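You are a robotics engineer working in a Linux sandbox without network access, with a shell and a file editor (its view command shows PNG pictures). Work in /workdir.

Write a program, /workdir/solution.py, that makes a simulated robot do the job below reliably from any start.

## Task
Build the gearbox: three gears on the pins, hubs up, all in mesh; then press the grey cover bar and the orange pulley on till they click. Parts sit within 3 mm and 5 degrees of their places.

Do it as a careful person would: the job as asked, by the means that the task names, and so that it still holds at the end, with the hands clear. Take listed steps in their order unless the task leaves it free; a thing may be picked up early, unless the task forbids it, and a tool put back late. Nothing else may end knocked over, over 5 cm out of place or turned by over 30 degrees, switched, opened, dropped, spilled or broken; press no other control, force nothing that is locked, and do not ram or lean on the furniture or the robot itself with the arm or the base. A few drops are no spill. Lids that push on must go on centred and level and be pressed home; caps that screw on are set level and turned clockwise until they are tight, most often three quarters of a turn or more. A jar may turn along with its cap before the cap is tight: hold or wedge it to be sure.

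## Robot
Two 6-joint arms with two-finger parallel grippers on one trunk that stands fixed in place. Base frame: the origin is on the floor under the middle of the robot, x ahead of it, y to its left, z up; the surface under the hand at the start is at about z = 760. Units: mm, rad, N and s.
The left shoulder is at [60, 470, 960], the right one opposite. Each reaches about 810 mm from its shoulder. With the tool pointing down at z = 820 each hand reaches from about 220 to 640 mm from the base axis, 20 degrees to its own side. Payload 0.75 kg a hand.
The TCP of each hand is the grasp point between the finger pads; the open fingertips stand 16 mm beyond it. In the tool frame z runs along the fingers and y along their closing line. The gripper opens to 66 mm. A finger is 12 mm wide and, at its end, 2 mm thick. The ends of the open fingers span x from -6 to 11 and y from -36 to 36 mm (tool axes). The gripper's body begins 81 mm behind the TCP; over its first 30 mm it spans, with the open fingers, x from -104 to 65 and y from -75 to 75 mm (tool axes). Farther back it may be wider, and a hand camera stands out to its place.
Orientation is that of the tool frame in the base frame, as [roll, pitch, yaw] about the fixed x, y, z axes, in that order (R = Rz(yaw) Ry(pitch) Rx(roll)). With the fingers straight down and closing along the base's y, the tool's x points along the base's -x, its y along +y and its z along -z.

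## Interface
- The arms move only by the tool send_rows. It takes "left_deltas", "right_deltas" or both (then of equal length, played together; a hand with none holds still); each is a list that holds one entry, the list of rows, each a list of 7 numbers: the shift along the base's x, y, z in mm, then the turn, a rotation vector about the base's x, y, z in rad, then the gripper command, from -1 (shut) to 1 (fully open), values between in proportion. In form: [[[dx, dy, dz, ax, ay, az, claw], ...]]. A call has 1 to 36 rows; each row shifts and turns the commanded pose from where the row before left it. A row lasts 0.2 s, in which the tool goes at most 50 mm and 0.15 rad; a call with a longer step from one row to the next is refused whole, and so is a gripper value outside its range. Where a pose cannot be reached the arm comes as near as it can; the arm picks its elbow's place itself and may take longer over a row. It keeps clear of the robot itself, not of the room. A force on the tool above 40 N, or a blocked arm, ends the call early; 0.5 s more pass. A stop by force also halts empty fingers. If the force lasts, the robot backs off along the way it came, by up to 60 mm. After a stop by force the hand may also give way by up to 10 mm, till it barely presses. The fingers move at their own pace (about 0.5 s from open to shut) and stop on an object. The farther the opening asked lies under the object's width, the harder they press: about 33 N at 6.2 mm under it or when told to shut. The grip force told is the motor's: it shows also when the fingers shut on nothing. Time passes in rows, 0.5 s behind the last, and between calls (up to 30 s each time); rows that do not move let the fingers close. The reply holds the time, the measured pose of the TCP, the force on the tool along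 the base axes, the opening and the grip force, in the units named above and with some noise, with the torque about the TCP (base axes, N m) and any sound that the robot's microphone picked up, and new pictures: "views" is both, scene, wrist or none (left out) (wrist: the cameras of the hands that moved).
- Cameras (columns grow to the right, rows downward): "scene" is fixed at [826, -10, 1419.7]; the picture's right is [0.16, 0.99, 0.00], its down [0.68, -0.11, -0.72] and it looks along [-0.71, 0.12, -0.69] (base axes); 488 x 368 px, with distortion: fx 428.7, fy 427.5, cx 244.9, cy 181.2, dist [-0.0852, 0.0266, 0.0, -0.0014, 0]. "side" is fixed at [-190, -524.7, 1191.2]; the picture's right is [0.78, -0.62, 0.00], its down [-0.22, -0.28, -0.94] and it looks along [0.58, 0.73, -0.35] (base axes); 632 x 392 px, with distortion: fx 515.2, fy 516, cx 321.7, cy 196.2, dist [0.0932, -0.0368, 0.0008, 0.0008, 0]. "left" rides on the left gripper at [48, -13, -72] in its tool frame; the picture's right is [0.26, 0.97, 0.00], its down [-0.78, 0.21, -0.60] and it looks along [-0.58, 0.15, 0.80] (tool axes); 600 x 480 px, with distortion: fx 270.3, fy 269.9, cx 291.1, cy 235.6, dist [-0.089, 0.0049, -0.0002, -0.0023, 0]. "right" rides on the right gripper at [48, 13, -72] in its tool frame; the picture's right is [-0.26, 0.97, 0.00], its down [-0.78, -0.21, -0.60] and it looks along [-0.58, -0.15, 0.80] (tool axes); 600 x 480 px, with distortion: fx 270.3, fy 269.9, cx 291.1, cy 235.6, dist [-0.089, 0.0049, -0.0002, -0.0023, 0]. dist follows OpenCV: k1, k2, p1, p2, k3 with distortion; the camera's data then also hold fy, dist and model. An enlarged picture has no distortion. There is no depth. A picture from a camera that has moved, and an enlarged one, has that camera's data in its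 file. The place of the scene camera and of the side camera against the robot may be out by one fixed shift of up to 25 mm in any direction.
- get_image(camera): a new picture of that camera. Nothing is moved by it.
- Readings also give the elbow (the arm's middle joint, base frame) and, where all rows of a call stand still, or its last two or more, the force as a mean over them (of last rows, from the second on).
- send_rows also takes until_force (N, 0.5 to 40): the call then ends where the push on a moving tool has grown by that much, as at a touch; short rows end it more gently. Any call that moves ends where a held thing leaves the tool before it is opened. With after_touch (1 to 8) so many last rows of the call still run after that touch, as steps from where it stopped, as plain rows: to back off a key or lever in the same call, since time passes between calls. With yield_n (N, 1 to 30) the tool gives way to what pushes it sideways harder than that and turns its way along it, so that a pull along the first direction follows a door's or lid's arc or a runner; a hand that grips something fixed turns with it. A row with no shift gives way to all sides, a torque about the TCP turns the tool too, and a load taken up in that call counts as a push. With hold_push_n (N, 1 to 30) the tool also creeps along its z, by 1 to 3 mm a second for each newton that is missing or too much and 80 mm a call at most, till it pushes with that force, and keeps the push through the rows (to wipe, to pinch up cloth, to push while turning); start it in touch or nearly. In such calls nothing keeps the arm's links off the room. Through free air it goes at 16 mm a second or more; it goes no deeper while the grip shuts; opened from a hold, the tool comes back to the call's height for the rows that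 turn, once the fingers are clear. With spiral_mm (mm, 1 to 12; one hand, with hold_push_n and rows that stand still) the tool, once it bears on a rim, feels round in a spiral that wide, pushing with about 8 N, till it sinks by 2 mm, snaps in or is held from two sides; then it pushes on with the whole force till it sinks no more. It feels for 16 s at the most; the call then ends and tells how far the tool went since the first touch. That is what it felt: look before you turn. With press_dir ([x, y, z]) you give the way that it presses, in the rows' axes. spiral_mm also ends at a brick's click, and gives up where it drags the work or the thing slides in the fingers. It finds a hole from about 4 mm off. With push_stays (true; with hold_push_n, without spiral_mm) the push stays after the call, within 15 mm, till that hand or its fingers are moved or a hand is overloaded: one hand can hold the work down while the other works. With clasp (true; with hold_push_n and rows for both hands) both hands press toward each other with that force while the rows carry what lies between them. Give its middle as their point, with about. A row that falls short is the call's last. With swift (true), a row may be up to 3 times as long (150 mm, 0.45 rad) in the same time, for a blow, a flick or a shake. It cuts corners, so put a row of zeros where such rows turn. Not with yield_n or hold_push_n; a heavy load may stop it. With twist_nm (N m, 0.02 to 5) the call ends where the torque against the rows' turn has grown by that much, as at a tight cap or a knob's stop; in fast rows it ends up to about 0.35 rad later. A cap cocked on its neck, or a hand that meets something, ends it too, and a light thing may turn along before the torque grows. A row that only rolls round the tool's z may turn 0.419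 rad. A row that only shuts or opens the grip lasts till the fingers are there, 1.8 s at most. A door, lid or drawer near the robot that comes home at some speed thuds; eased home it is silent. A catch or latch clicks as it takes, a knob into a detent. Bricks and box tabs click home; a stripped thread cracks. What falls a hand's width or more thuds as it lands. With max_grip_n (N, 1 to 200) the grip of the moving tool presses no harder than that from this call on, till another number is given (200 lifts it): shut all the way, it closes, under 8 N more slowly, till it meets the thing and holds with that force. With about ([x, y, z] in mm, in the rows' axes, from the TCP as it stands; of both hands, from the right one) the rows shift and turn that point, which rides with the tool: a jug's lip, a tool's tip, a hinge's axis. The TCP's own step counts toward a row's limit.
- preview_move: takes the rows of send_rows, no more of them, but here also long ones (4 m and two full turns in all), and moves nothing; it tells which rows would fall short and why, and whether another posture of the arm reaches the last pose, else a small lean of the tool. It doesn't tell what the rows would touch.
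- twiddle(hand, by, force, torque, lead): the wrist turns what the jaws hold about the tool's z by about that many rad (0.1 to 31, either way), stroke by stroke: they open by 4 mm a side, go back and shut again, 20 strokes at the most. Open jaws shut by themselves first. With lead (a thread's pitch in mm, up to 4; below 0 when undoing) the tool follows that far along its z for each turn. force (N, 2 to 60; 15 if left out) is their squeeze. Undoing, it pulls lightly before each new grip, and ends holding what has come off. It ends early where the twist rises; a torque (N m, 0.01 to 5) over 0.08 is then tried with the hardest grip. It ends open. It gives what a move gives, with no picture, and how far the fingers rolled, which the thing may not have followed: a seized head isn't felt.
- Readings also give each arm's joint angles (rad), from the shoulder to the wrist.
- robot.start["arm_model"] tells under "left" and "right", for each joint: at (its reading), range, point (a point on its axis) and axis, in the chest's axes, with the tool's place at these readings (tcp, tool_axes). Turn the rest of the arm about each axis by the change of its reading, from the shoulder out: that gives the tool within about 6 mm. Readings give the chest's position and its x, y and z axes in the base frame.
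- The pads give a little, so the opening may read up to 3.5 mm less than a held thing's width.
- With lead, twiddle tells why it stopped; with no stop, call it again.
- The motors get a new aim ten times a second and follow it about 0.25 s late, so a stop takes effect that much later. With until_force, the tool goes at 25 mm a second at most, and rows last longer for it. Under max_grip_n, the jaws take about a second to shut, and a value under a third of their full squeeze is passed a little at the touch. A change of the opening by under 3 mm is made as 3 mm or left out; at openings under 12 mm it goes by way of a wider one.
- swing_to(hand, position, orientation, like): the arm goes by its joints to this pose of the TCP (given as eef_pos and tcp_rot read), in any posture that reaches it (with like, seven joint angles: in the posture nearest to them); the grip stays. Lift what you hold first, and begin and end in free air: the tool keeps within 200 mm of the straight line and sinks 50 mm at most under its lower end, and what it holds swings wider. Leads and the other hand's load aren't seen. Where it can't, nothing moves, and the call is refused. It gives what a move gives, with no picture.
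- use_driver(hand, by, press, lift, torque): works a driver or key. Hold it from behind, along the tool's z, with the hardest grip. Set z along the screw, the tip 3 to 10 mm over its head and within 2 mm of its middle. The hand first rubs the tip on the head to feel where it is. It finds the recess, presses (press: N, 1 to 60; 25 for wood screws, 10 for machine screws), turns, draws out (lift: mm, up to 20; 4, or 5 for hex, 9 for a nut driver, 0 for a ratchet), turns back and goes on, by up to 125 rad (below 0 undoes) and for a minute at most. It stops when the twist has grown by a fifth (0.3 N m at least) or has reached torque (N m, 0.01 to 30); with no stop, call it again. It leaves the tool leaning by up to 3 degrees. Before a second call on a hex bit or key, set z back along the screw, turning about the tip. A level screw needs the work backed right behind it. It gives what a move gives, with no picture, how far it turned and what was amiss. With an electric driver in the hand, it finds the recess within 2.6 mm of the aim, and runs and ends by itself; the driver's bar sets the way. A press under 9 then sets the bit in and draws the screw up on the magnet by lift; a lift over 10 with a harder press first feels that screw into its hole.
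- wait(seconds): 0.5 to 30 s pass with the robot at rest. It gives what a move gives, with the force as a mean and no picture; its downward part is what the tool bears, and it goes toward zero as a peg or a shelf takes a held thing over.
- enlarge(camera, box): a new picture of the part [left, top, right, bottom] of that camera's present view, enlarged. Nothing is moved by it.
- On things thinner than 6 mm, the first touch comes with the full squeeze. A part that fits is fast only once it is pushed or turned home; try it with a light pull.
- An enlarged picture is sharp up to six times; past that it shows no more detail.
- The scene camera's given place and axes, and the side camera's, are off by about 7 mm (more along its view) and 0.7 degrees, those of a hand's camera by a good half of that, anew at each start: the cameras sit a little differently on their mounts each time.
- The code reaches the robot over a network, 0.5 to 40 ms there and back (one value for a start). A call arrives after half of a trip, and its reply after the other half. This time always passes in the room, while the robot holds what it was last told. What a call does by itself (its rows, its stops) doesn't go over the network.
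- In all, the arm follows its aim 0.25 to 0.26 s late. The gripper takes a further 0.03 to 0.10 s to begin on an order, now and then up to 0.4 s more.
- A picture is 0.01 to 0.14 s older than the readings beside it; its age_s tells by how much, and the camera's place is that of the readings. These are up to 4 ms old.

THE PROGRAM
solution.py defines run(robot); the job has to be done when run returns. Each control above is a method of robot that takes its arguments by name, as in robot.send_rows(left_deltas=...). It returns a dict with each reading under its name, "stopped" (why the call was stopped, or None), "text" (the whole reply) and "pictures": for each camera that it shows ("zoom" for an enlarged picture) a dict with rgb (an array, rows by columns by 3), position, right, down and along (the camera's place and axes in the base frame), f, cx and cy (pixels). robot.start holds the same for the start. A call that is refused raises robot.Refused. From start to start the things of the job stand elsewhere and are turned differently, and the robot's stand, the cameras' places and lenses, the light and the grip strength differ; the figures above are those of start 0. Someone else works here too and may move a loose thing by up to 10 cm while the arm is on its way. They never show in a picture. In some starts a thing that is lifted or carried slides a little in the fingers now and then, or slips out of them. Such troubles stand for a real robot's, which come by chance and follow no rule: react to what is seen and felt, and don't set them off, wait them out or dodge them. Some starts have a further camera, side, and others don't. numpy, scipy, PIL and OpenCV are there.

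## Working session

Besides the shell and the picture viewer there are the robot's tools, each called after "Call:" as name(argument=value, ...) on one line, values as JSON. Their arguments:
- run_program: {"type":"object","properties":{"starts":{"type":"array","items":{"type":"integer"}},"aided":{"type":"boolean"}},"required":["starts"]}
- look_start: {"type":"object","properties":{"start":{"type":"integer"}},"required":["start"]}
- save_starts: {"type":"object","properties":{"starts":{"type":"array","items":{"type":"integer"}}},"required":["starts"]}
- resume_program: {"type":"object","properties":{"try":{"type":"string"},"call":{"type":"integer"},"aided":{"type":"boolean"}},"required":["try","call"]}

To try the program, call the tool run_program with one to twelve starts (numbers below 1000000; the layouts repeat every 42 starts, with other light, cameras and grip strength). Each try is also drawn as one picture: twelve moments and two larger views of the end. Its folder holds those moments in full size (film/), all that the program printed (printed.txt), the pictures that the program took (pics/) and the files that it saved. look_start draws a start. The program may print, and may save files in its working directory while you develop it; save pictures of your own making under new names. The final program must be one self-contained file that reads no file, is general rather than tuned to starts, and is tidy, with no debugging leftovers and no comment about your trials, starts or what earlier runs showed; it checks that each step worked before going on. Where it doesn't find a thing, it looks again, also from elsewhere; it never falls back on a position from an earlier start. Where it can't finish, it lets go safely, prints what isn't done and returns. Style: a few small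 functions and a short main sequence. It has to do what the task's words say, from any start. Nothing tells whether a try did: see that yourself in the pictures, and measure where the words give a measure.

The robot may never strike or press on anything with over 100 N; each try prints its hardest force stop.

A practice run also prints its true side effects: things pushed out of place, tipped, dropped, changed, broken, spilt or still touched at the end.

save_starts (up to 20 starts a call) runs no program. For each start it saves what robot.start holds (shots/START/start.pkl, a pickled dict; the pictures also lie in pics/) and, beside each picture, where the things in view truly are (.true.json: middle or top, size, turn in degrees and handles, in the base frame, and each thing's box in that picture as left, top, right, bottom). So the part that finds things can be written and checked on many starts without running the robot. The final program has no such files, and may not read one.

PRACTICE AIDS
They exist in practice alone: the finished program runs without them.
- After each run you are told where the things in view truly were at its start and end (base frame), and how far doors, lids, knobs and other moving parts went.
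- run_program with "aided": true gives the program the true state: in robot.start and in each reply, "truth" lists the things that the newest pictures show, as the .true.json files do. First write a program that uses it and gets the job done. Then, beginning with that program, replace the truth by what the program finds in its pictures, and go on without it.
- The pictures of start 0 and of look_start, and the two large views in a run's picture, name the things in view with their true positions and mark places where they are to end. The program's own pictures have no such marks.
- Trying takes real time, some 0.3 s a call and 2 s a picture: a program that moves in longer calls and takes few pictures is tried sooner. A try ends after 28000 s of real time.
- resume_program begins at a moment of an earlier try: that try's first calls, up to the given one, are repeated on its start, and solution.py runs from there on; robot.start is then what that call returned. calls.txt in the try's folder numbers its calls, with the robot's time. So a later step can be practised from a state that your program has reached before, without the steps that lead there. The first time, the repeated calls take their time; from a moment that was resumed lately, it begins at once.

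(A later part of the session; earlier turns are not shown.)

```bash
cd /workdir && ls && wc -l src/* && cat mk.sh && cat src/a_geo.py src/b_shapes.py
```

```text
__pycache__
dev
lg.sh
m.py
mk.sh
mont.py
mv.sh
pics
runs
shots
solution.py
src
src_bak29
src_bak41
src_bak54
start0
tab.py
tr.sh
v
  117 src/a_geo.py
  214 src/b_shapes.py
  285 src/c_vision.py
  299 src/d_arm.py
  156 src/e_plan.py
  445 src/f_task.py
   45 src/x_col.py
   98 src/x_dbg.py
   64 src/x_exp1.py
   19 src/x_exp2.py
   56 src/x_exp3.py
   73 src/x_exp4.py
   24 src/x_exp5.py
   11 src/x_exp6.py
    1 src/x_r.py
 1907 total
#!/bin/sh
cd /workdir/src; cat [a-w]_*.py "$@" > ../solution.py; python3 -m py_compile ../solution.py
"""Builds the gearbox: three gears on their pins, then the cover bar and the pulley pressed on.

Every pose is a 4x4 matrix in mm. A part's frame lies in the middle of its underside; a hand's
frame lies between its fingertips. Poses are measured by fitting edge models to the pictures.
"""
import copy
import itertools
from collections import namedtuple
from contextlib import suppress
from functools import lru_cache

import cv2
import numpy as np
from numpy.linalg import inv, norm
from scipy.spatial import ConvexHull
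from scipy.spatial.transform import Rotation
from scipy.stats import siegelslopes

TABLE = 760.0
UP = np.array([0.0, 0.0, 1.0])


class Trouble(Exception):
    """A step did not work out."""


# ---------------------------------------------------------------- geometry

def unit(v):
    return v / (norm(v, axis=-1, keepdims=True) + 1e-12)


def pose(shift=(0, 0, 0), turn=(0, 0, 0)):
    """The pose with this position and this rotation vector."""
    T = np.eye(4)
    T[:3, :3] = cv2.Rodrigues(np.array(turn, float))[0]
    T[:3, 3] = shift
    return T


def flat(x=0.0, y=0.0, z=0.0, yaw=0.0):
    return pose((x, y, z), (0, 0, yaw))


def about(point, turn):
    return pose(point, turn) @ pose(-np.asarray(point))


def apply(T, points):
    return np.asarray(points, float) @ T[:3, :3].T + T[:3, 3]


def turn_of(T):
    return Rotation.from_matrix(T[:3, :3]).as_rotvec()


def yaw_of(T):
    return np.arctan2(T[1, 0], T[0, 0])


def raised(T, height):
    return flat(z=height) @ T


def on_bench(T):
    return flat(*T[:2, 3], TABLE, yaw_of(T))


def upright(T):
    return flat(*T[:3, 3], yaw_of(T))


def tilt_of(T):
    return np.arccos(np.clip(T[2, 2], -1, 1))


def wrap(angle, period=2 * np.pi):
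    return (angle + period / 2) % period - period / 2


class Solid:
    """A convex body, given by its corners."""

    def __init__(self, corners):
        self.corners = np.array(corners, float)
        self.planes = np.unique(ConvexHull(self.corners).equations.round(6), axis=0)

    def distance(self, points):
        return (points @ self.planes[:, :3].T + self.planes[:, 3]).max(-1)

    def hides(self, eye, points, margin):
        a = self.planes[:, :3] @ eye + self.planes[:, 3] - margin
        b = points @ self.planes[:, :3].T + self.planes[:, 3] - margin
        t = a / (a - b + 1e-12)
        enter = np.where(a > 0, np.where(b > 0, 2, t), 0).max(-1)
        return enter < np.where((a <= 0) & (b > 0), t, 1).min(-1)


def cylinder(x, r, z0, z1):
    a = np.arange(20) * np.pi / 10
    return Solid([(x + r * np.cos(t), r * np.sin(t), z) for t in a for z in (z0, z1)])


def block(xs, ys, zs):
    return Solid(list(itertools.product(xs, ys, zs)))


def hidden(eye, points, bodies, margin):
    """Which points lie behind one of the bodies, each a pair of a pose and its solids."""
    out = np.zeros(points.shape[:-1], bool)
    for T, solids in bodies:
        local_eye, local = apply(inv(T), eye), apply(inv(T), points)
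        for solid in solids:
            out |= solid.hides(local_eye, local, margin)
    return out


# ---------------------------------------------------------------- edge models
# An edge point is a row of: place, direction, outward normal, and the cue, which is the way
# that the colour inside differs from the colour outside (zero where any difference will do).

ANY, LIGHT, DARK = np.zeros(3), np.ones(3) / 3, -np.ones(3) / 3
BRASS = np.array([0.6, 0.3, -0.9])


def edge_rows(points, directions, normals, cue):
    return np.hstack(np.broadcast_arrays(points, directions, normals, cue))


def ring(x, z, r, cue, y=0.0, gap=1.05):
    a = np.linspace(0, 2 * np.pi, max(14, int(2 * np.pi * r / gap)), endpoint=False)
    normals = np.c_[np.cos(a), np.sin(a), 0 * a]
    return edge_rows([x, y, z] + r * normals, np.cross(UP, normals), normals, cue)


def line(start, end, normal, cue, gap=1.5):
    start, end = np.array(start, float), np.array(end, float)
    n = max(2, int(norm(end - start) / gap))
    points = start + (np.arange(n)[:, None] + 0.5) / n * (end - start)
    return edge_rows(points, unit(end - start), np.array(normal, float), cue)


def flanks(eye, start, end, r, cue, facing=(), gap=1.5):
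    """The outline of a rod as seen from the eye; of a rounded edge, the side that is open."""
    axis = unit(np.subtract(end, start))
    sight = eye - start - axis * ((eye - start) @ axis)
    near = min(r / norm(sight), 1)
    rows = [np.zeros((0, 12))]
    for side in (1, -1):
        n = unit(sight) * near + side * np.cross(axis, unit(sight)) * np.sqrt(1 - near ** 2)
        if all(n @ np.array(f) > -0.15 for f in facing):
            rows.append(line(start + r * n, end + r * n, n, cue, gap))
    return np.vstack(rows)


def tooth_outline(count):
    """Corners of a toothed wheel of module 1, as complex numbers."""
    root, tip = count / 2 - 1.1 + 0.9j, count / 2 + 1 + 0.41j
    tooth = np.array([np.conj(root), np.conj(tip), tip, root])
    return (tooth * np.exp(2j * np.pi * np.arange(count) / count)[:, None]).ravel()


def teeth(count, z, cue):
    corners = tooth_outline(count)
    sides = np.roll(corners, -1) - corners
    side = np.repeat(np.arange(len(corners)), np.tile([2, 1, 2, 1], count))
    p = corners[side] + sides[side] * np.tile([0.3, 0.7, 0.5, 0.3, 0.7, 0.5], count)
    directions = unit(np.c_[sides.real, sides.imag, 0 * sides.real])[side]
    return edge_rows(np.c_[p.real, p.imag, z + 0 * p.real], directions, np.cross(directions, UP), cue)


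def within_teeth(count, points):
    p = points[..., 0] + 1j * points[..., 1]
    p = abs(p) * np.exp(1j * wrap(np.angle(p), 2 * np.pi / count)) - (count / 2 - 1.1)
    return (p.real < 0) | ((p.real < 2.1) & (abs(p.imag) < 0.9 - 0.233 * p.real))


class Shape:
    """What is known of a thing: `tint` is how its colour stands out from the bench, `face` the
    height of its broad top, `seat` its place on the base, `entry` the height over that place at
    which it meets the tips of the pins. It is held by the width `grip`, above the height `ledge`;
    after a fall by any of its `spans`, each a frame whose y runs across it and the width there.
    Let go on the bench at one of its `tilts`, it comes to lie flat or stays as it is."""
    teeth = ledge = 0
    round = True
    tilts = tuple(np.linspace(0, 1.3, 11))

    def __init__(self, name, tint, face, solids, seat=None, entry=None, grip=None):
        self.name, self.tint, self.face, self.solids = name, np.array(tint), face, solids
        self.seat, self.entry, self.grip = seat, entry, grip
        self.corners = np.vstack([solid.corners for solid in solids])
        self.radius = norm(self.corners[:, :2], axis=1).max()
        self.height = self.corners[:, 2].max()
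        spread = np.outer(np.abs(self.corners[:, :2]).max(0) + 12, np.linspace(-1, 1, 5))
        self.marks = np.array(list(itertools.product(*spread, [face])))
        self.middle = UP * face / 2
        self.spans = [(pose(self.middle), grip)]

    def outline(self, eye):
        return self.fixed_outline(eye)

    def fixed_outline(self, eye):
        """The edge points that help to place the base once the thing is on it."""
        return np.zeros((0, 12))

    def edges(self, eye):
        """The edge points that the thing itself does not hide from the eye."""
        rows = self.outline(eye)
        return rows[~hidden(eye, rows[:, :3], [(np.eye(4), self.solids)], -0.1)]


class Gear(Shape):
    ledge = 5

    def __init__(self, name, tint, count, x, z, shaft=False):
        hub = [cylinder(0, 6, 5, 20), cylinder(0, 4.45, 20, 32)] if shaft else [cylinder(0, 8, 5, 16)]
        super().__init__(name, tint, 5, [cylinder(0, count / 2, 0, 5)] + hub, flat(x, 0, z), 64 - z, 12 if shaft else 13)
        self.teeth, self.shaft, self.shaded = count, shaft, count == 36
        self.spans = [(pose(self.middle), count + 2), (flat(z=11.5), self.grip)]
        self.tilts += (np.pi - np.arctan2(self.height - 5, count / 2 - hub[-1].corners[0, 0]),)  # on its rim and its hub
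        self.rims = np.vstack([teeth(count, height, self.tint) for height in (0, 5)])

    def outline(self, eye):
        beside = self.rims[:, :3] + 0.25 * self.rims[:, 6:9]
        sight = (eye - beside) / (eye - beside)[:, 2:]
        passing = beside + sight * (np.linspace(0, 5, 11)[:, None, None] - beside[:, 2:])
        rim = self.rims[~within_teeth(self.teeth, passing).any(0) | (self.rims[:, 2] == 5 * (eye[2] > 0)) & self.shaded]
        top = ring(0, 33, 3.5, ANY) if self.shaft else ring(0, 16, 2.25, DARK, gap=0.35)
        return np.vstack([rim, top, ring(0, 0, 2.25, DARK, gap=0.35), self.fixed_outline(eye)])

    def fixed_outline(self, eye):
        if not self.shaft:
            return np.zeros((0, 12))
        return np.vstack([flanks(eye, (0, 0, 6), (0, 0, 20), 6, ANY), flanks(eye, (0, 0, 22), (0, 0, 31), 4.45, ANY)])


class Pulley(Shape):
    def outline(self, eye):
        return np.vstack([ring(0, z, r, ANY) for z in (0, 12) for r in (4.74, 17)])


class Bar(Shape):
    round = False
    holes = ((-71, 3.03), (-28, 2.16), (1, 2.16), (34, 6.4), (72, 3.03))

    def __init__(self):
        super().__init__('cover bar', (-1.5, 0, 1.7), 8, [block((-80, 80), (-12, 12), (0, 8))], flat(0, 0, 57.5), 11.5, 24)
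        self.spans = [(pose((x, 0, 4), (roll, 0, 0)), width) for x in (0, -35, 35, -68, 68) for roll, width in ((0, 24), (np.pi / 2, 8))]

    def fixed_outline(self, eye):
        if eye[2] < 4:
            mirror = np.array([1, 1, -1])
            return self.fixed_outline(eye * mirror + 8 * UP) * np.r_[mirror, mirror, mirror, 1, 1, 1] + 8 * np.eye(12)[2]
        rows = [ring(x, 8, r, ANY) for x, r in self.holes if eye[2] > 0.2 * abs(eye[1])]
        for s in (1, -1):
            rows += [line((-80, 12 * s, 8), (80, 12 * s, 8), (0, s, 0), ANY, 3),
                     line((80 * s, -12, 8), (80 * s, 12, 8), (s, 0, 0), ANY)]
            if s * eye[1] > 0.5 * eye[2]:
                rows += [line((-80, 12 * s, 0), (80, 12 * s, 0), (0, 0, -1), ANY, 4)]
                rows += [line((x, 12 * s, 0), (x, 12 * s, 8), (x / 80, 0, 0), ANY, 1) for x in (-80, 80)]
        return np.vstack(rows)


class Base(Shape):
    """The base with the parts that are on it so far."""
    round = False
    pins = ((-28, 32), (1, 39), (34, 46))
    posts = (-71, 72)
    tips = [(x, 0, 64) for x, _ in pins] + [(x, 0, 68) for x in posts]

    def __init__(self, parts=()):
        solids = [block((-82, 82), (-34, 34), (0, 29)), cylinder(-52, 7, 30, 37.5)]
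        for x, collar in self.pins:
            solids += [cylinder(x, 2, collar, 62), cylinder(x, 4.85, 30, collar - 0.4)]
        for x in self.posts:
            solids += [cylinder(x, 5, 30, 56), cylinder(x, 2.95, 56, 67)]
        solids += [Solid(apply(part.seat, solid.corners)) for part in parts for solid in part.solids]
        super().__init__('base', DARK * 1.5, 30, solids)
        self.parts = tuple(parts)
        self.marks = np.vstack([self.marks] + [apply(part.seat, part.marks) for part in parts[-1:]])

    def outline(self, eye):
        rows = []
        for x, collar in self.pins:
            foot, top = ring(x, 30, 4.85, BRASS), ring(x, collar - 0.4, 4.85, BRASS)
            towards = (foot[:, 6:9] * (eye - foot[:, :3])).sum(1) > 0
            rows += [foot[towards], top[~towards], ring(x, 64, 1.2, LIGHT),
                     flanks(eye, (x, 0, collar + 1), (x, 0, 60), 2, ANY),
                     flanks(eye, (x, 0, 30.3), (x, 0, collar - 0.7), 4.85, BRASS)]
        for x in self.posts:
            rows += [flanks(eye, (x, 0, 31), (x, 0, 54.5), 5, ANY), flanks(eye, (x, 0, 58), (x, 0, 65), 2.95, ANY)]
        for s in (1, -1):
            rows += [flanks(eye, (-80, 32 * s, 27), (80, 32 * s, 27), 3, DARK, [(0, s, 0), UP], 3.5),
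                     flanks(eye, (80 * s, -32, 27), (80 * s, 32, 27), 3, DARK, [(s, 0, 0), UP], 3)]
            for t in (1, -1):
                rows += [ring(75 * s, 30.45, 2.2, LIGHT, 28 * t),
                         flanks(eye, (80 * s, 32 * t, 6), (80 * s, 32 * t, 27), 3, DARK, [(s, 0, 0), (0, t, 0)], 2)]
        for part in self.parts:
            shift = part.seat[:3, 3]
            rows.append(part.fixed_outline(eye - shift) + np.r_[shift, np.zeros(9)])
        return np.vstack(rows)


WHITE = Gear('white gear', (-0.6, 0, 1.6), 36, -28, 32)
RED = Gear('red gear', (0.8, -0.8, 0), 44, 1, 39)
BLUE = Gear('blue gear', (-0.7, 0, 0.7), 52, 34, 46, shaft=True)
BAR = Bar()
PULLEY = Pulley('pulley', (0.5, 0.3, -0.8), 12, [cylinder(0, 17, 0, 12)], flat(34, 0, 66), 13, 34)
PARTS = (WHITE, RED, BLUE, BAR, PULLEY)
GRIPPER = block((-107, 62), (-75, 75), (-200, -97))
STAND = (np.eye(4), [block((-250, 190), (-700, 700), (780, 837))])


def fingers(width):
    """The two fingers as solids in the hand's frame."""
    half = width / 2
    return [Solid([(x, s * (half + y), -t) for t in (0, 62)
                   for x in (-5 - 0.4 * t, 5 + 0.22 * t) for y in (0, 1.6 + 0.45 * t)]) for s in (1, -1)]


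def finger_edges(eye, width):
    rows = []
    for s in (1, -1):
        y = s * width / 2
        rows.append(line((5, y + 1.6 * s, 0), (10, y + 12.35 * s, -25), (0, s, 0), DARK))
        if s * (y - eye[1]) > 6:
            rows += [line((-5, y, 0), (-14.25, y + 2.5 * s, -25), (-0.3, -s, 0), DARK),
                     line((-4.9, y, 0), (4.9, y, 0), (0, -s, 0), DARK, 1)]
    return np.vstack(rows)
```

```bash
cd /workdir && cat src/c_vision.py
```

```text
# ---------------------------------------------------------------- vision

SURE, LIKELY = 0.64, 0.52  # shares of a model's edges that agree with the picture


class View:
    """One picture without distortion, its camera's pose and the bodies that stand in the way."""

    def __init__(self, picture):
        self.f = np.array([picture['f'], picture.get('fy', picture['f'])])
        self.c = np.array([picture['cx'], picture['cy']])
        rgb = np.ascontiguousarray(picture['rgb'])
        if 'dist' in picture:
            K = np.array([[self.f[0], 0, self.c[0]], [0, self.f[1], self.c[1]], [0, 0, 1]])
            rgb = cv2.undistort(rgb, K, np.array(picture['dist'], float))
        self.image = cv2.GaussianBlur(rgb.astype(np.float32), (0, 0), 0.7)
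        self.size = np.array(rgb.shape[1::-1])
        axes = Rotation.from_matrix(np.array([picture[k] for k in ('right', 'down', 'along')]).T)
        self.pose = pose(picture['position'], axes.as_rotvec())
        self.blockers = []

    @property
    def eye(self):
        return self.pose[:3, 3]

    def pixels(self, points):
        local = apply(inv(self.pose), points)
        return local[..., :2] / np.maximum(local[..., 2:], 1) * self.f + self.c

    def colours(self, pixels):
        grid = pixels.reshape(len(pixels), -1, 2).clip(-9, 9999).astype(np.float32)
        found = cv2.remap(self.image, grid, None, cv2.INTER_LINEAR, borderMode=cv2.BORDER_REPLICATE)
        return found.reshape(pixels.shape[:-1] + (3,))

    def shows(self, points):
        pixels = self.pixels(points)
        inside = ((pixels > 3) & (pixels < self.size - 4)).all(-1)
        return inside & ~hidden(self.eye, points, self.blockers, 0.8)

    def grain(self, point):
        """The size of a pixel at this point, in mm."""
        return max(apply(inv(self.pose), point)[2], 20) / self.f[0]


def variant(view, shape, T, turn, depth=0.0, tilt=0.0):
    """T turned about its own axes, moved along the line of sight by a fraction of its distance, and tilted."""
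    centre = apply(T, shape.middle)
    sight = centre - view.eye
    return pose(sight * depth) @ about(centre, unit(np.cross(sight, T[:3, 2])) * tilt) @ T @ about(shape.middle, turn)


def scan(view, shape, T, axes, span, step, options, count, face=None):
    """Slides the outline of the shape, or of this face of it, in each of its variants along the first two
    axes, within span of T. Returns the best matches, each as its score, the shifted T and the variant's options."""
    plane = pose(apply(T, shape.middle), turn_of(axes))
    eye = apply(inv(plane), view.eye)
    outlines = [solid.corners for solid in shape.solids] if face is None else [face]
    places = [inv(plane) @ variant(view, shape, T, *option) for option in options]
    rays = [np.array([apply(place, corners) - eye for place in places]) for corners in outlines]
    polygons = [(eye - ray * eye[2] / ray[..., 2:])[..., :2].clip(-200, 200) / step for ray in rays]
    half = int(max(abs(polygon).max() for polygon in polygons)) + 4
    reach = (np.broadcast_to(span, 2) / step).astype(int)
    x, y = np.meshgrid(*[np.arange(-r - half, r + half + 1) * step for r in reach])
    points = apply(plane, np.dstack([x, y, 0 * x]))
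    colours = cv2.GaussianBlur(view.colours(view.pixels(points)), (0, 0), 1.0)
    slope = np.array(np.gradient(colours @ shape.tint)) / (colours.mean(2) + 30)
    slope *= cv2.erode(view.shows(points).astype(np.uint8), np.ones((3, 3))) / (norm(slope, axis=0) + 0.03)
    inflow = -(np.gradient(slope[0], axis=0) + np.gradient(slope[1], axis=1)).astype(np.float32)
    best, which = -np.ones(2 * reach[::-1] + 1), np.zeros(2 * reach[::-1] + 1, int)
    for i in range(len(options)):
        mask = np.zeros((2 * half + 1, 2 * half + 1), np.uint8)
        for polygon in polygons:
            corners = ((polygon[i] + half) * 16).astype(np.int32)
            cv2.fillPoly(mask, [cv2.convexHull(corners) if face is None else corners], 255, cv2.LINE_8, 4)
        mask = cv2.GaussianBlur(mask.astype(np.float32) / 255, (0, 0), 0.6)
        score = cv2.matchTemplate(inflow, mask, cv2.TM_CCORR) / (norm(np.gradient(mask), axis=0).sum() + 1)
        which[score > best] = i
        best = np.maximum(best, score)
    found = []
    for _ in range(count):
        row, col = np.unravel_index(best.argmax(), best.shape)
        shift = plane[:3, :2] @ ((col, row) - reach) * step
        found.append((best.max(), pose(shift) @ T, options[which[row, col]]))
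        gap = 8 if step > 1 else 3
        best[max(row - gap, 0):row + gap + 1, max(col - gap, 0):col + gap + 1] = -1
    return found


def attitudes(shape):
    """Turns that lead from lying flat to roughly any way in which a fallen thing may lie."""
    if not shape.round:
        return [turn_of(pose(turn=(0, slope, 0)) @ pose(turn=(roll, 0, 0)))
                for slope in (0, 0.3, -0.3) for roll in np.arange(-2, 4) * np.pi / 6]
    rings = ((0, 1), (0.7, 6), (1.3, 9)) + (((1.85, 9), (2.4, 6), (np.pi, 1)) if shape.teeth else ())
    return [tilt * flat(yaw=2 * np.pi * k / count)[:3, 0] for tilt, count in rings for k in range(count)]


def spot(camera, shape, T, span, swing=np.pi / 2, plausible=lambda guess: True, fallen=False, screens=()):
    """Yields likely poses of a shape that lies level with T, within span and swing of it, the best first."""
    if shape.round:
        turns = attitudes(shape) if fallen else [0 * UP]
    else:
        turns = np.outer(np.arange(-swing, swing, 0.07), UP)
    options = list(itertools.product(turns, (-0.06, 0, 0.06)))
    view = camera.view()
    view.blockers += screens
    found = scan(view, shape, T, np.eye(4), span, 2.0 if shape.round else 3.0, options, 40)
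    yield from itertools.islice(filter(plausible, (variant(view, shape, G, option[0]) for _, G, option in found)), 5)


def match(view, T, edges, reach):
    """For each edge point, the plane through the eye that holds the nearest like edge, and a weight."""
    points = apply(T, edges[:, :3])
    uv = view.pixels(points)
    along = unit(view.pixels(points + 0.1 * edges[:, 3:6] @ T[:3, :3].T) - uv)
    out = along[:, ::-1] * (1, -1)
    out *= np.sign(((view.pixels(points + 0.1 * edges[:, 6:9] @ T[:3, :3].T) - uv) * out).sum(1))[:, None]
    k = int(reach / view.grain(points.mean(0))) + 2
    steps = np.arange(-k - 2.0, k + 3)
    strip = uv[:, None, None] + steps[:, None, None] * out[:, None, None] + np.c_[[-1, 0, 1]] * along[:, None, None]
    profile = view.colours(strip).mean(2)
    change = (profile[:, :-2] - profile[:, 2:]) / (profile.mean((1, 2), keepdims=True) + 60)
    cue = edges[:, None, 9:]
    answer = np.where(cue.any(2), (change * cue).sum(2), norm(change, axis=2) / 1.7)
    i = (answer[:, 1:-1] * (1 - 0.5 * (steps[2:-2] / k) ** 2)).argmax(1)
    before, peak, after = (answer[np.arange(len(i)), i + d] for d in range(3))
    offset = i - k + np.clip(0.5 * (before - after) / np.minimum(before - 2 * peak + after, -1e-6), -0.5, 0.5)
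    seen = (uv + offset[:, None] * out - view.c) / view.f
    planes = unit(np.c_[out, -(out * seen).sum(1)]) @ view.pose[:3, :3].T
    return planes, np.clip((peak - 0.015) / 0.05, 0, 1) * (peak >= np.maximum(before, after))


def fit(view, edges_of, T, reaches, stiffness):
    """Draws the pose T onto the picture's edges, against a stiffness of its turn about each axis.
    Returns it with the share of the edges that agree."""
    first, quality, hold = T, 0.0, np.r_[stiffness, [0.01] * 3]
    for k, reach in enumerate(reaches):
        if k % 3 == 0:
            edges = edges_of(apply(inv(T), view.eye))
            edges = edges[view.shows(apply(T, edges[:, :3]))]
        if len(edges) < 30:
            return T, 0.0
        planes, weight = match(view, T, edges, reach)
        grain = view.grain(T[:3, 3])
        for _ in range(4):
            points = apply(T, edges[:, :3])
            centre = points.mean(0)
            miss = (planes * (points - view.eye)).sum(1)
            w = weight / (1 + (miss / max(reach / 4, grain / 2)) ** 2)
            J = np.c_[np.cross(points - centre, planes) / 50, planes]
            drift = np.r_[50 * turn_of(T @ inv(first)), 0, 0, 0]
            d = -np.linalg.solve(J.T @ (J * w[:, None]) + np.diag(hold), J.T @ (w * miss) + hold * drift)
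            T = pose(d[3:]) @ about(centre, d[:3] / 50) @ T
        quality = ((np.abs(miss) < 0.12 + 0.7 * grain) & (weight > 0.3)).sum() / (len(edges) + 5)
    strayed = norm(turn_of(T @ inv(first))) > 0.3 or norm(T[:3, 3] - first[:3, 3]) > 0.25 * norm(first[:3, 3] - view.eye)
    return (first, 0.0) if strayed else (T, quality)


def best(results, enough=1.0):
    """The best of these pairs of a pose and its quality, or the first that is good enough."""
    found = None, -1.0
    for result in results:
        found = max(found, result, key=lambda pair: pair[1])
        if found[1] > enough:
            break
    return found


def openness(eye, T):
    """How squarely the eye looks at a face of the thing at T, from 0 to 1."""
    return abs(unit(eye - T[:3, 3]) @ T[:3, 2])


def track(view, shape, T, slack, steadiness=0.02):
    """Refines a pose that is known to within slack (mm); steadiness is the trust in its tilt."""
    reaches = [r for r in (8, 6, 4, 3, 2, 1.5, 1) if r <= slack] + [0.7, 0.5, 0.3]
    return fit(view, shape.edges, T, reaches, (steadiness, steadiness, 0.02))


def hunt(view, shape, T, span, steadiness=0.02):
    """Refines the pose of a long thing that may be out by span (mm) across the line of sight."""
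    shifts = itertools.product(np.arange(-span, span + 1, 7), repeat=2)
    rough = best(track(view, shape, pose(view.pose[:3, :2] @ shift) @ T, 6, max(steadiness, 0.2)) for shift in shifts)
    return best([rough] + [track(view, shape, rough[0] @ flat(x), 3, steadiness) for x in (-5, 0, 5)])


def measure(view, shape, T):
    """Refines a rough pose, which may be off by some mm and, for a long thing, end for end."""
    if not shape.round:
        return best((best(hunt(view, shape, variant(view, shape, T, yaw * UP, depth), 7) for yaw in (0, np.pi))
                     for depth in (0, 0.06, -0.06)), SURE)
    yaws, step, face = [0], 0.6, None
    if shape.teeth:
        corners = tooth_outline(shape.teeth)
        yaws, step = np.arange(4) * np.pi / 2 / shape.teeth, 0.35
        face = np.c_[corners.real, corners.imag, shape.face * (apply(inv(T), view.eye)[2] > 0) + 0 * corners.real]
    options = list(itertools.product(np.outer(yaws, UP), np.arange(-0.09, 0.1, 0.03), (-0.06, 0, 0.06)))
    return best(track(view, shape, variant(view, shape, G, *option), 1 if shape.teeth else 1.5)
                for _, G, option in scan(view, shape, T, view.pose, 7, step, options, 3, face))


def overlay(view, shape, T):
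    """Moves and turns the shape's outline onto the patch of its colour near T; returns the pose and its score."""
    for span, spread in ((15, 0.25), (5, 0.12), (3, 0.06)):
        sways = np.array(list(itertools.product((-spread, 0, spread), repeat=2)))
        turns = sways @ (np.eye(3)[:2] if shape.round else np.diag([0, 0.5, 0.3])[1:])
        options = list(itertools.product(turns, (-spread / 3, 0, spread / 3)))
        score, T, option = scan(view, shape, T, view.pose, span, 1.0 if shape.round else 1.5, options, 1)[0]
        T = variant(view, shape, T, *option)
    return T, score


def orient(view, shape, T):
    """Measures a fallen thing near T, trying out every way in which it may lie. A face of it has to
    be seen, for any two straight lines look like a thing edge on."""
    starts = [flat(*apply(T, shape.middle), yaw_of(T)) @ pose(turn=turn) @ pose(-shape.middle) for turn in attitudes(shape)]
    distinct = []
    for G, _ in sorted((overlay(view, shape, G) for G in starts), key=lambda guess: -guess[1]):
        if openness(view.eye, G) > 0.15 and all(G[:3, 2] @ other[:3, 2] < 0.99 for other in distinct):
            distinct.append(G)
    results = [track(view, shape, G, 4) for G in starts if not shape.teeth]
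    results += [measure(view, shape, G) for G in distinct[:9 if shape.round else 4]]
    G, quality = best([(T, 0.0)] + [(G, quality) for G, quality in results if openness(view.eye, G) > 0.25])
    return best([(G, quality), track(view, shape, G @ about(shape.middle, (np.pi, 0, 0)), 1)]) if shape.teeth else (G, quality)


def height_of(shape, T):
    return apply(T, shape.corners)[:, 2].min() - TABLE


def find(camera, shape, *guesses, fallen=False):
    """Looks closely at these lists of guesses in turn; returns the shape's pose or None."""
    refine, margin, least = (orient, 22, SURE) if fallen else (measure, 14, LIKELY)
    results = (refine(camera.zoom(apply(guess, shape.corners), margin), shape, guess) for guess in itertools.chain(*guesses))
    T, quality = best(((T, quality) for T, quality in results if -60 < height_of(shape, T) < 260), SURE)
    return T if quality > least else None


def resting(shape, T):
    """A roughly measured pose, set level if it nearly is, and on the bench unless it lies on something else."""
    if T[2, 2] < 0 and not shape.teeth:
        T = T @ about(shape.middle, (np.pi, 0, 0))
    if tilt_of(T) < 0.1:
        T = upright(T)
    return raised(T, -height_of(shape, T)) if height_of(shape, T) < 18 else T


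def follow(view, shape, T, steadiness=0.02):
    """The pose of a thing that was at T a moment ago."""
    found = track(view, shape, T, 1.5, steadiness)
    if found[1] < 0.68:
        found = best([found, measure(view, shape, T) if shape.round else hunt(view, shape, T, 14, steadiness)])
    if found[1] < 0.45:
        raise Trouble(f'the {shape.name} is not where it was')
    return found[0]


class BenchMap:
    """Where a view shows the bare bench, and how its near edge runs."""

    def __init__(self, view):
        y, x = np.meshgrid(np.arange(-450.0, 450, 3), np.arange(120.0, 650, 3))
        points = np.dstack([x, y, TABLE + 0 * x])
        colours = cv2.GaussianBlur(view.colours(view.pixels(points)), (0, 0), 1.0)
        light = colours.mean(2)
        hue = colours / (light[..., None] + 1)
        middle = (abs(x - 400) < 90) & (abs(y) < 250)
        bare = view.shows(points) & (light > 0.5 * np.median(light[middle]))
        bare &= norm(hue - np.median(hue[middle], axis=0), axis=2) < 0.2
        bare = cv2.morphologyEx(bare.astype(np.uint8), cv2.MORPH_OPEN, np.ones((9, 9)))
        _, patches = cv2.connectedComponents(bare)
        bare &= patches == np.bincount(patches[bare > 0], minlength=1).argmax()
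        self.slope, self.edge = siegelslopes(x[bare.argmax(0), 0][50:250], y[0, 50:250])
        self.gaps = 3 * cv2.distanceTransform(bare, cv2.DIST_L2, 5)

    def inside(self, T):
        """How far a pose lies behind the near edge."""
        return T[0, 3] - self.edge - self.slope * T[1, 3]

    def room(self, points):
        """How far these points are from anything that is not bare bench."""
        cells = ((points[:, :2] - (120, -450)) / 3).clip(0, np.array(self.gaps.shape) - 1).astype(int)
        return self.gaps[cells[:, 0], cells[:, 1]].min()
```

```bash
cd /workdir && cat src/d_arm.py src/e_plan.py
```

```text
# ---------------------------------------------------------------- arms

def aim(position, yaw, lean):
    """The hand's pose with its camera behind it as it faces yaw, the fingertips leaning ahead."""
    return pose(position, (0, 0, yaw)) @ pose(turn=(0, np.pi - lean, 0))


def heading(T):
    return np.arctan2(-T[0, 1] - T[1, 0], T[1, 1] - T[0, 0])


def lean_of(T):
    return np.arcsin(flat(yaw=heading(T))[:3, 0] @ T[:3, 2])


def difference(A, B):
    """The shift and the turn that take A to B."""
    return np.r_[B[:3, 3] - A[:3, 3], turn_of(B @ inv(A))]


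def nudged(T, change):
    return pose(change[:3]) @ about(T[:3, 3], change[3:]) @ T


def between(A, B, count):
    """So many even steps from A, the last of which is B."""
    return [nudged(A, difference(A, B) * k / count) for k in range(1, count + 1)]


class Camera:
    """A camera that stands fixed, `shift` away from where it is said to be."""

    def __init__(self, robot, name):
        self.robot, self.name = robot, name
        self.first = robot.start['pictures'][name]
        self.lens = View(self.first)
        self.shift = np.zeros(3)

    def place(self):
        return pose(self.shift) @ self.lens.pose

    def develop(self, picture):
        view = View(picture)
        view.pose = pose(self.shift) @ view.pose
        return view

    def view(self):
        return self.develop(self.robot.get_image(camera=self.name)['pictures'][self.name])

    def zoom(self, points, margin):
        """An enlarged view of these points."""
        local = apply(inv(self.place()), points)
        xy = (local[:, :2] / np.maximum(local[:, 2:], 10)).clip(-1.3, 1.3)
        uv = xy * (1 + self.first.get('dist', [0])[0] * (xy ** 2).sum(1, keepdims=True)) * self.lens.f + self.lens.c
        pad = margin * self.lens.f[0] / max(local[:, 2].mean(), 50)
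        low = np.clip(uv.min(0) - pad, 0, self.lens.size - 60)
        high = np.clip(uv.max(0) + pad, low + 59, self.lens.size - 1)
        reply = self.robot.enlarge(camera=self.name, box=[int(v) for v in (*low, *high)])
        return self.develop(reply['pictures']['zoom'])


class Hand(Camera):
    """An arm with its gripper and camera.

    The readings are out by `skew` and `lift`, which the pictures reveal. The soft joints come to
    rest off their command by `slack`. `load` is the part that is held, at `held` in the hand's frame.
    """

    def __init__(self, robot, name):
        super().__init__(robot, name)
        self.shoulder = np.add(robot.start['chest position'], robot.start['arm_model'][name]['point'][1])
        self.side = np.sign(self.shoulder[1])
        self.tip = pose((3.5, 0, 16.5))
        self.skew, self.lift, self.slack = np.zeros(3), 0.0, np.zeros(6)
        self.load = self.held = None
        self.claw, self.clicks = 1.0, 0
        self.read(robot.start)
        self.command = self.tool
        self.mount = inv(self.tool) @ self.lens.pose

    def read(self, reply):
        turn = Rotation.from_euler('xyz', reply[self.name + '_tcp_rot']).as_rotvec()
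        self.tool = pose(reply[self.name + '_eef_pos'], turn)
        self.width = reply[self.name + '_width']
        self.force = np.array(reply[self.name + '_contact_force'])
        self.clicks += any(sound in (reply.get('heard') or '') for sound in ('snap', 'click'))
        return reply

    @property
    def pose(self):
        return nudged(self.tool @ self.tip, (0, 0, self.lift, *self.skew))

    def place(self):
        return self.pose @ inv(self.tip) @ self.mount

    def bodies(self):
        return [(self.pose, fingers(self.width) + [GRIPPER])]

    def develop(self, picture):
        view = View(picture)
        self.tool = view.pose @ inv(self.mount)
        view.pose = self.place()
        view.blockers = self.blockers(self.pose)
        return view

    def blockers(self, T):
        return [(T, fingers(self.width))] + ([(T @ self.held, self.load.solids)] if self.load else [])

    def unseen(self, T, marks, bodies=()):
        """The share of these points that the camera would not show with the hand at T."""
        view = copy.copy(self.lens)
        view.pose, view.blockers = T @ inv(self.tip) @ self.mount, self.blockers(T) + list(bodies)
        return 1 - view.shows(marks).mean()

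    def calibrate(self, shape, T, known):
        """Corrects the readings so that a thing seen at T has its known turn and height; returns its new pose."""
        seen = inv(self.pose) @ T
        turn = np.cross(T[:3, 2], known[:3, 2]) + UP * (0 if shape.round else wrap(yaw_of(known) - yaw_of(T), np.pi))
        self.skew = turn_of(pose(turn=turn) @ pose(turn=self.skew))
        self.lift += (known - self.pose @ seen)[2, 3]
        return self.pose @ seen

    def locate(self, shape, T):
        """Finds a thing that should be near T and corrects the readings by it."""
        found = find(self, shape, [T], spot(self, shape, T, 50, 0.21))
        if found is None:
            raise Trouble(f'the {shape.name} is not where it was')
        return self.calibrate(shape, found, T)

    def bearing(self, point):
        return np.arctan2(*(point - self.shoulder)[1::-1])

    def command_for(self, goal):
        return nudged(goal, self.slack - (0, 0, self.lift, *self.skew)) @ inv(self.tip)

    def send(self, rows, **manner):
        for first in range(0, len(rows), 36):
            part = [[float(v) for v in (*row, self.claw)] for row in rows[first:first + 36]]
            reply = self.read(self.robot.send_rows(**{self.name + '_deltas': [part]}, **manner))
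            if reply['stopped'] or 'out of reach' in reply['text']:
                self.command = self.command_for(self.pose)
                break
        if self.load and (self.width < 4 or 'left the tool' in reply['text']):
            part, self.load = self.load, None
            raise Trouble(f'the {part.name} is not in the hand')
        return reply

    def move(self, *goals, step=None):
        """Goes through these poses in straight lines, by at most step (mm) a row; gently with a load."""
        return self.steer([self.command_for(goal) for goal in goals], step or (8.0 if self.load else 30.0))

    def rise(self, height, step=8.0):
        """Goes straight up or down from the last command."""
        return self.steer([raised(self.command, height)], step)

    def steer(self, commands, step):
        rows = []
        for goal in commands:
            change = difference(self.command, goal)
            for left in range(int(max(norm(change[:3]) / step, norm(change[3:]) / min(step / 120, 0.12))) + 1, 0, -1):
                row = difference(self.command, goal) / left
                rows.append(np.r_[row[:3].round(1), np.radians(np.degrees(row[3:]).round(2))])
                self.command = nudged(self.command, rows[-1])
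        return self.send(rows)

    def open(self, width):
        self.claw = float(np.clip(width / 33 - 1, -1, 1))
        return self.send([np.zeros(6)] * 2)

    def push(self, force, shift=(0, 0, 0), **manner):
        self.send([np.r_[shift, 0, 0, 0] / 12] * 12, hold_push_n=force, press_dir=[0, 0, -1], **manner)

    def ease(self):
        """Takes off what is left of a push."""
        for _ in range(8):
            if self.force[2] < 6:
                break
            self.rise(0.6 * self.force[2], 4)
        self.command = self.command_for(self.pose)

    def learn(self, goal, gain=1.0):
        """Takes in how far the hand has come to rest from the goal that it was sent to."""
        self.slack += gain * difference(self.pose, goal)

    def land(self, goal, height=20.0):
        """Comes down on the goal with every joint turning slowly and the same way each time, so
        that the joints' friction leaves the same offset and a correction carries over."""
        over = raised(goal, height)
        ahead = flat(yaw=self.bearing(goal[:3, 3]))[:3, 0]
        aside = about(self.shoulder, 0.025 * UP) @ pose(-14 * ahead) @ over
        aside = about(apply(aside, (0, 0, -216)), -0.03 * (ahead + UP)) @ aside
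        return self.move(over, over, aside, aside, *between(aside, over, 10), *between(over, goal, 10))

    def settle(self, goal, look, heights, tolerance, clear=20.0):
        """Lands at these heights over the goal, which look() measures anew each time, until it is on it."""
        for height in heights:
            self.land(raised(goal, height), clear)
            self.learn(raised(goal, height), 1.0 if height else 0.75)
            goal = look()
            miss = (abs(inv(goal) @ self.pose)[:3, 3] / tolerance).max()
            log('settle', height, (inv(goal) @ self.pose)[:3, 3].round(1), self.force)
            if miss < 1:
                break
        if miss > 2:
            raise Trouble(f'the {self.name} hand does not settle')

    def travel(self, goal, height=TABLE + 115):
        """Goes up, across and down to the goal, rolling the way that the wrist can."""
        start = raised(self.pose, max(height - self.pose[2, 3], 0))
        end = raised(goal, max(height - goal[2, 3], 0))
        roll = [wrap(heading(T) - self.bearing(T[:3, 3])) for T in (start, end)]
        swing = roll[1] - roll[0] + self.bearing(end[:3, 3]) - self.bearing(start[:3, 3])
        path = between(start, about(end[:3, 3], -swing * UP) @ end, 6)
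        return self.move(start, start, *[about(T[:3, 3], swing * k / 6 * UP) @ T for k, T in enumerate(path, 1)], goal)

    def park(self, y=370):
        x, z, lean = (310, TABLE + 75, max(lean_of(self.pose), 0)) if self.load else (260, 980, 0)
        goal = aim((x, y * self.side, z), -0.5 * self.side, lean)
        if norm(difference(self.pose, goal)[:3]) > 30:
            self.travel(goal)

    def effort(self, T, reach=582):
        """How awkward this pose is for the arm; infinite where it is out of reach."""
        wrist = apply(T, (0, 0, -216))
        span, bearing = norm(wrist - self.shoulder), self.bearing(wrist)
        if not 200 < span < reach:
            return np.inf
        slope = np.arcsin((wrist - self.shoulder)[2] / span) - np.arccos((span ** 2 + 300 ** 2 - 306 ** 2) / (600 * span))
        bend = np.arccos(flat(yaw=bearing)[:3, 0] @ T[:3, 2] * np.cos(slope) + T[2, 2] * np.sin(slope))
        roll = abs(wrap(heading(T) - self.bearing(T[:3, 3])))
        if not 0.35 < bend < 2.0 or roll > 2.5:
            return np.inf
        return max(span - 535, 0) / 20 + max(span - 565, 0) / 4 + 0.5 * roll + 2 * np.arccos(-T[2, 2].clip(-1, 1))

    def find_fingertips(self):
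        """Measures where the camera sees the open fingers, against more backgrounds if need be."""
        self.open(66)
        brightest = 0
        for y in (370, 290, 450, 210):
            self.park(y)
            view = self.view()
            view.image = brightest = np.maximum(brightest, view.image)
            view.blockers = []
            starts = [self.pose @ pose((x, 0, z)) for x, z in itertools.product((0, -5, 5), (0, -7, 7))]
            fits = [fit(view, lambda eye: finger_edges(eye, self.width), T, (8, 6, 4, 3, 2, 1, 1), [1e6] * 3) for T in starts]
            T, quality = best(fits)
            if quality > 0.85:
                break
        if quality < 0.6:
            raise Trouble(f'the {self.name} camera does not show the fingers')
        self.tip = self.tip @ pose((inv(self.pose) @ T)[:3, 3])
        log('fingers', y, round(quality, 2), self.tip[:3, 3].round(1))

    def grip(self, part, T):
        """Shuts on the part at T, which comes to the middle between the fingers."""
        self.load, self.held = part, inv(self.pose) @ T
        self.held[1, 3] = 0
        self.open(0)

    def let_go(self, by):
        self.load = None
        self.open(self.width + by)

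    def set_down(self, goal):
        """Lays the load on the bench with the hand at the goal."""
        self.travel(raised(goal, 60))
        self.land(raised(goal, 25))
        self.learn(raised(goal, 25))
        self.move(raised(goal, -6), step=2)
        log('down', show(self.pose @ self.held), self.force)
        self.ease()
        self.let_go(16)
        self.steer([self.command @ flat(z=-45)], 8)

    def see_load(self):
        """Measures anew where the held part sits between the fingers."""
        view = self.zoom(apply(self.pose @ self.held, self.load.corners), 5)
        view.blockers.pop()
        self.held = inv(self.pose) @ follow(view, self.load, self.pose @ self.held)

    def carrying(self, T, facing):
        """The hand's pose that has its load at T; a round load is turned so that the hand faces as asked."""
        goal = T @ inv(self.held)
        return about(T[:3, 3], UP * wrap(facing - heading(goal))) @ goal if self.load.round else goal

    def placing(self, T, bodies=None):
        """The least effort of having the load at T, and the way that the hand then faces."""
        goals = [self.carrying(T, self.bearing(T[:3, 3]) + turn) for turn in TURNS]
        return min((self.effort(goal, 595) + crowding(self.load, T, goal, bodies, self.width), heading(goal)) for goal in goals)

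    def laying(self, spot, bodies):
        """The least effort of setting the load down on this spot, the hand's pose for it and the load's tilt."""
        ways = [(np.inf, None, None)]
        for tilt, lay in lays(self.load, self.held, self.width + 16):
            effort, facing = self.placing(spot @ lay, bodies)
            ways.append((effort + 6 * tilt, self.carrying(spot @ lay, facing), tilt))
        return easiest(ways)


# ---------------------------------------------------------------- planning

Grasp = namedtuple('Grasp', 'effort hand lean facing')
TURNS = np.array([0, 0.5, -0.5, 1, -1, 1.5, -1.5])
AWKWARD = 6.0
LEANS = (-0.2, -0.1, 0.0, 0.1, 0.2, 0.3, 0.4, 0.5)


def easiest(ways):
    """Of these ways, each a tuple that begins with its effort, the one with the least."""
    return min(ways, key=lambda way: way[0])


def grasp_pose(part, T, lean, facing):
    """The hand's pose on a level part at T: round its hub or its sides, just above the surface below."""
    if not part.round:
        facing += wrap(yaw_of(T) - facing, np.pi)
    return aim(T[:3, 3] + UP * (1.5 + 5 * abs(np.sin(lean)) + part.ledge), facing, lean)


@lru_cache(None)
def hand_points(width):
    """Points on the fingers, the camera and the gripper's body, in the hand's frame."""
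    rods = [np.linspace(low, high, 12) for f in fingers(width) for low, high in zip(f.corners[:4], f.corners[4:])]
    rods += [(rods[k] + rods[k + 2]) / 2 for k in (0, 1, 4, 5)]
    camera = itertools.product((30, 45, 62), range(-40, 41, 10), [-75])
    body = itertools.product(range(-107, 63, 13), range(-75, 76, 15), [-97])
    return np.vstack(rods + [list(camera), list(body)])


@lru_cache(None)
def footprint(part):
    """Points round the part where it lies flat."""
    if part.round:
        return part.solids[0].corners[::2]
    return np.array(list(itertools.product(range(-80, 81, 16), (-12, 12), [0])))


def clearance(points, bodies):
    return min((solid.distance(apply(inv(T), points)).min() for T, solids in bodies for solid in solids), default=np.inf)


def crowding(part, T, goal, bodies, width):
    """The effort that the bodies add with the hand at the goal on a part at T; infinite where they would be hit.
    With None for them the part is on its seat, among the tips of the other pins and the posts."""
    if bodies is None:
        tips = apply(inv(part.seat), Base.tips)
        jaws = Solid(np.vstack([finger.corners for finger in fingers(part.grip + 8)]))
        return max(5 - clearance(apply(T, tips[abs(tips[:, 0]) > 9]), [(goal, [jaws])]), 0) / 3
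    gap = clearance(apply(goal, hand_points(round(width) + 16)), bodies)
    return max(18 - gap, 0) / 4 if gap > 3 else np.inf


def grasps(hand, part, T, lean, bodies):
    """The ways in which a hand with this lean can be on a part at T, clear of the bodies."""
    if part.round:
        facings = hand.bearing(T[:3, 3]) + TURNS
    else:
        facings = yaw_of(T) + np.array([0, np.pi])
    found = []
    for facing in facings:
        goal = grasp_pose(part, T, lean, facing)
        effort = hand.effort(goal)
        if effort < np.inf:
            effort += crowding(part, T, goal, bodies, part.grip)
        found.append(Grasp(effort, hand, lean, facing))
    return found


def best_carry(hands, part, start, end, bodies, seated):
    """The easiest way for one hand to take a part from start to end: its effort and both grasps."""
    ways = []
    for hand, lean in itertools.product(hands, LEANS):
        lasts = grasps(hand, part, end, lean, None if seated else bodies)
        if min(grasp.effort for grasp in lasts) < np.inf:
            firsts = grasps(hand, part, start, lean, bodies)
            pairs = itertools.product(firsts, lasts) if part.round else zip(firsts, lasts)
            ways += [(first.effort + last.effort, first, last) for first, last in pairs]
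    return easiest(ways + [(np.inf, None, None)])


@lru_cache(None)
def holds(part):
    """All the ways of gripping a fallen part: the hand's pose in the part's frame, and the opening for it."""
    found, angles = [], np.arange(24) * np.pi / 12
    for (frame, width), yaw, pitch in itertools.product(part.spans, angles[::1 if part.round else 12], angles):
        found.append((frame @ flat(yaw=yaw) @ pose(turn=(0, pitch, 0)) @ flat(z=3), width + 12))
    return found


def lowest(T, width):
    """The height of the lowest point of a hand at T, with a margin that grows from its fingertips to its body."""
    points = hand_points(round(width))
    return (apply(T, points)[:, 2] + 0.2 * points[:, 2]).min()


def lays(part, held, width):
    """The flattest ways of setting a held part down on the plane z = 0, each as its tilt and its pose."""
    start = pose(turn=(np.pi * (held[2, 2] > 0 and not part.teeth), 0, 0)) @ pose(-part.middle)
    axis = unit(np.cross(UP, (start @ inv(held))[:3, 2]))
    found = []
    for tilt in part.tilts:
        T = pose(turn=tilt * axis) @ start
        T = raised(T, -apply(T, part.corners)[:, 2].min())
        if lowest(T @ inv(held), width) > -4:
            found.append((tilt, T))
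    return found[:4]


def edge_on(shape, T, goal):
    """The effort that it adds if the camera of a hand at the goal sees too little of the thing's face."""
    return (25 if shape.round else 6) * max(0.5 - openness(apply(goal, (45, 0, -88)), T), 0)


def best_hold(hands, part, T, bodies):
    """The easiest way of taking a fallen part from above so that it can be laid flatter: effort, hand, pose, opening."""
    ways = [(np.inf, None, None, None)]
    for hold, width in holds(part):
        goal = T @ hold
        effort, hand = easiest((hand.effort(goal), hand) for hand in hands)
        if effort < np.inf and goal[2, 2] < -0.6 and lowest(goal, width) > TABLE - 1.5:
            swept = np.vstack([apply(raised(goal, height), hand_points(width)) for height in (0, 7, 18, 32)])
            gap = clearance(swept, bodies) if clearance(swept, [(T, part.solids)]) > 0.5 else 0
            effort += max(10 - gap, 0) + norm(hold[:2, 3]) / 20 + edge_on(part, T, goal)
            if gap > 1.5:
                ways += [(effort + 6 * tilt, hand, goal, width) for tilt, _ in lays(part, inv(hold), width)]
    return easiest(ways)


def viewpoint(hand, shape, T, lean, facing):
    """Where the hand, with this lean and facing, has a near and full view of a thing at T."""
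    ways = []
    for x, y, back in itertools.product((-15, 5, 25, 45), range(-120, 121, 30), range(90, 251, 20)):
        goal = aim(T[:3, 3] + UP * shape.face, facing, lean) @ pose((x, y, -back))
        if goal[2, 3] > TABLE + 115:
            cost = min(hand.effort(goal, 595), 20) + back / 50 + abs(y) / 100 + edge_on(shape, T, goal)
            ways.append((cost + 14 * hand.unseen(goal, apply(T, shape.marks)), goal))
    return easiest(ways)[1]


def lookout_pose(hand, origin, bodies):
    """Where the hand has a near view of both ends of the base from the side, well clear of the bodies."""
    target, points = apply(origin, (0, 0, 55)), hand_points(66)
    marks = apply(origin, list(itertools.product((-90, -60, 60, 90), (-30, 30), (25, 65, 105))))
    ways = []
    for turn, lean, x, back in itertools.product(np.arange(-5, 6) / 5, (0.4, 0.55, 0.7), (-10, 15), range(150, 331, 30)):
        goal = aim(target, hand.bearing(target) + turn, lean) @ pose((x, 0, -back))
        effort = hand.effort(goal)
        if effort < np.inf and clearance(apply(goal, points), bodies + [STAND]) > 45:
            askew = np.cos(heading(goal) - yaw_of(origin)) ** 2
            ways.append((effort + back / 40 + 3 * askew + 12 * hand.unseen(goal, marks, bodies), goal))
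    if not ways:
        raise Trouble('the other hand cannot get a view of the base')
    return easiest(ways)[1]
```

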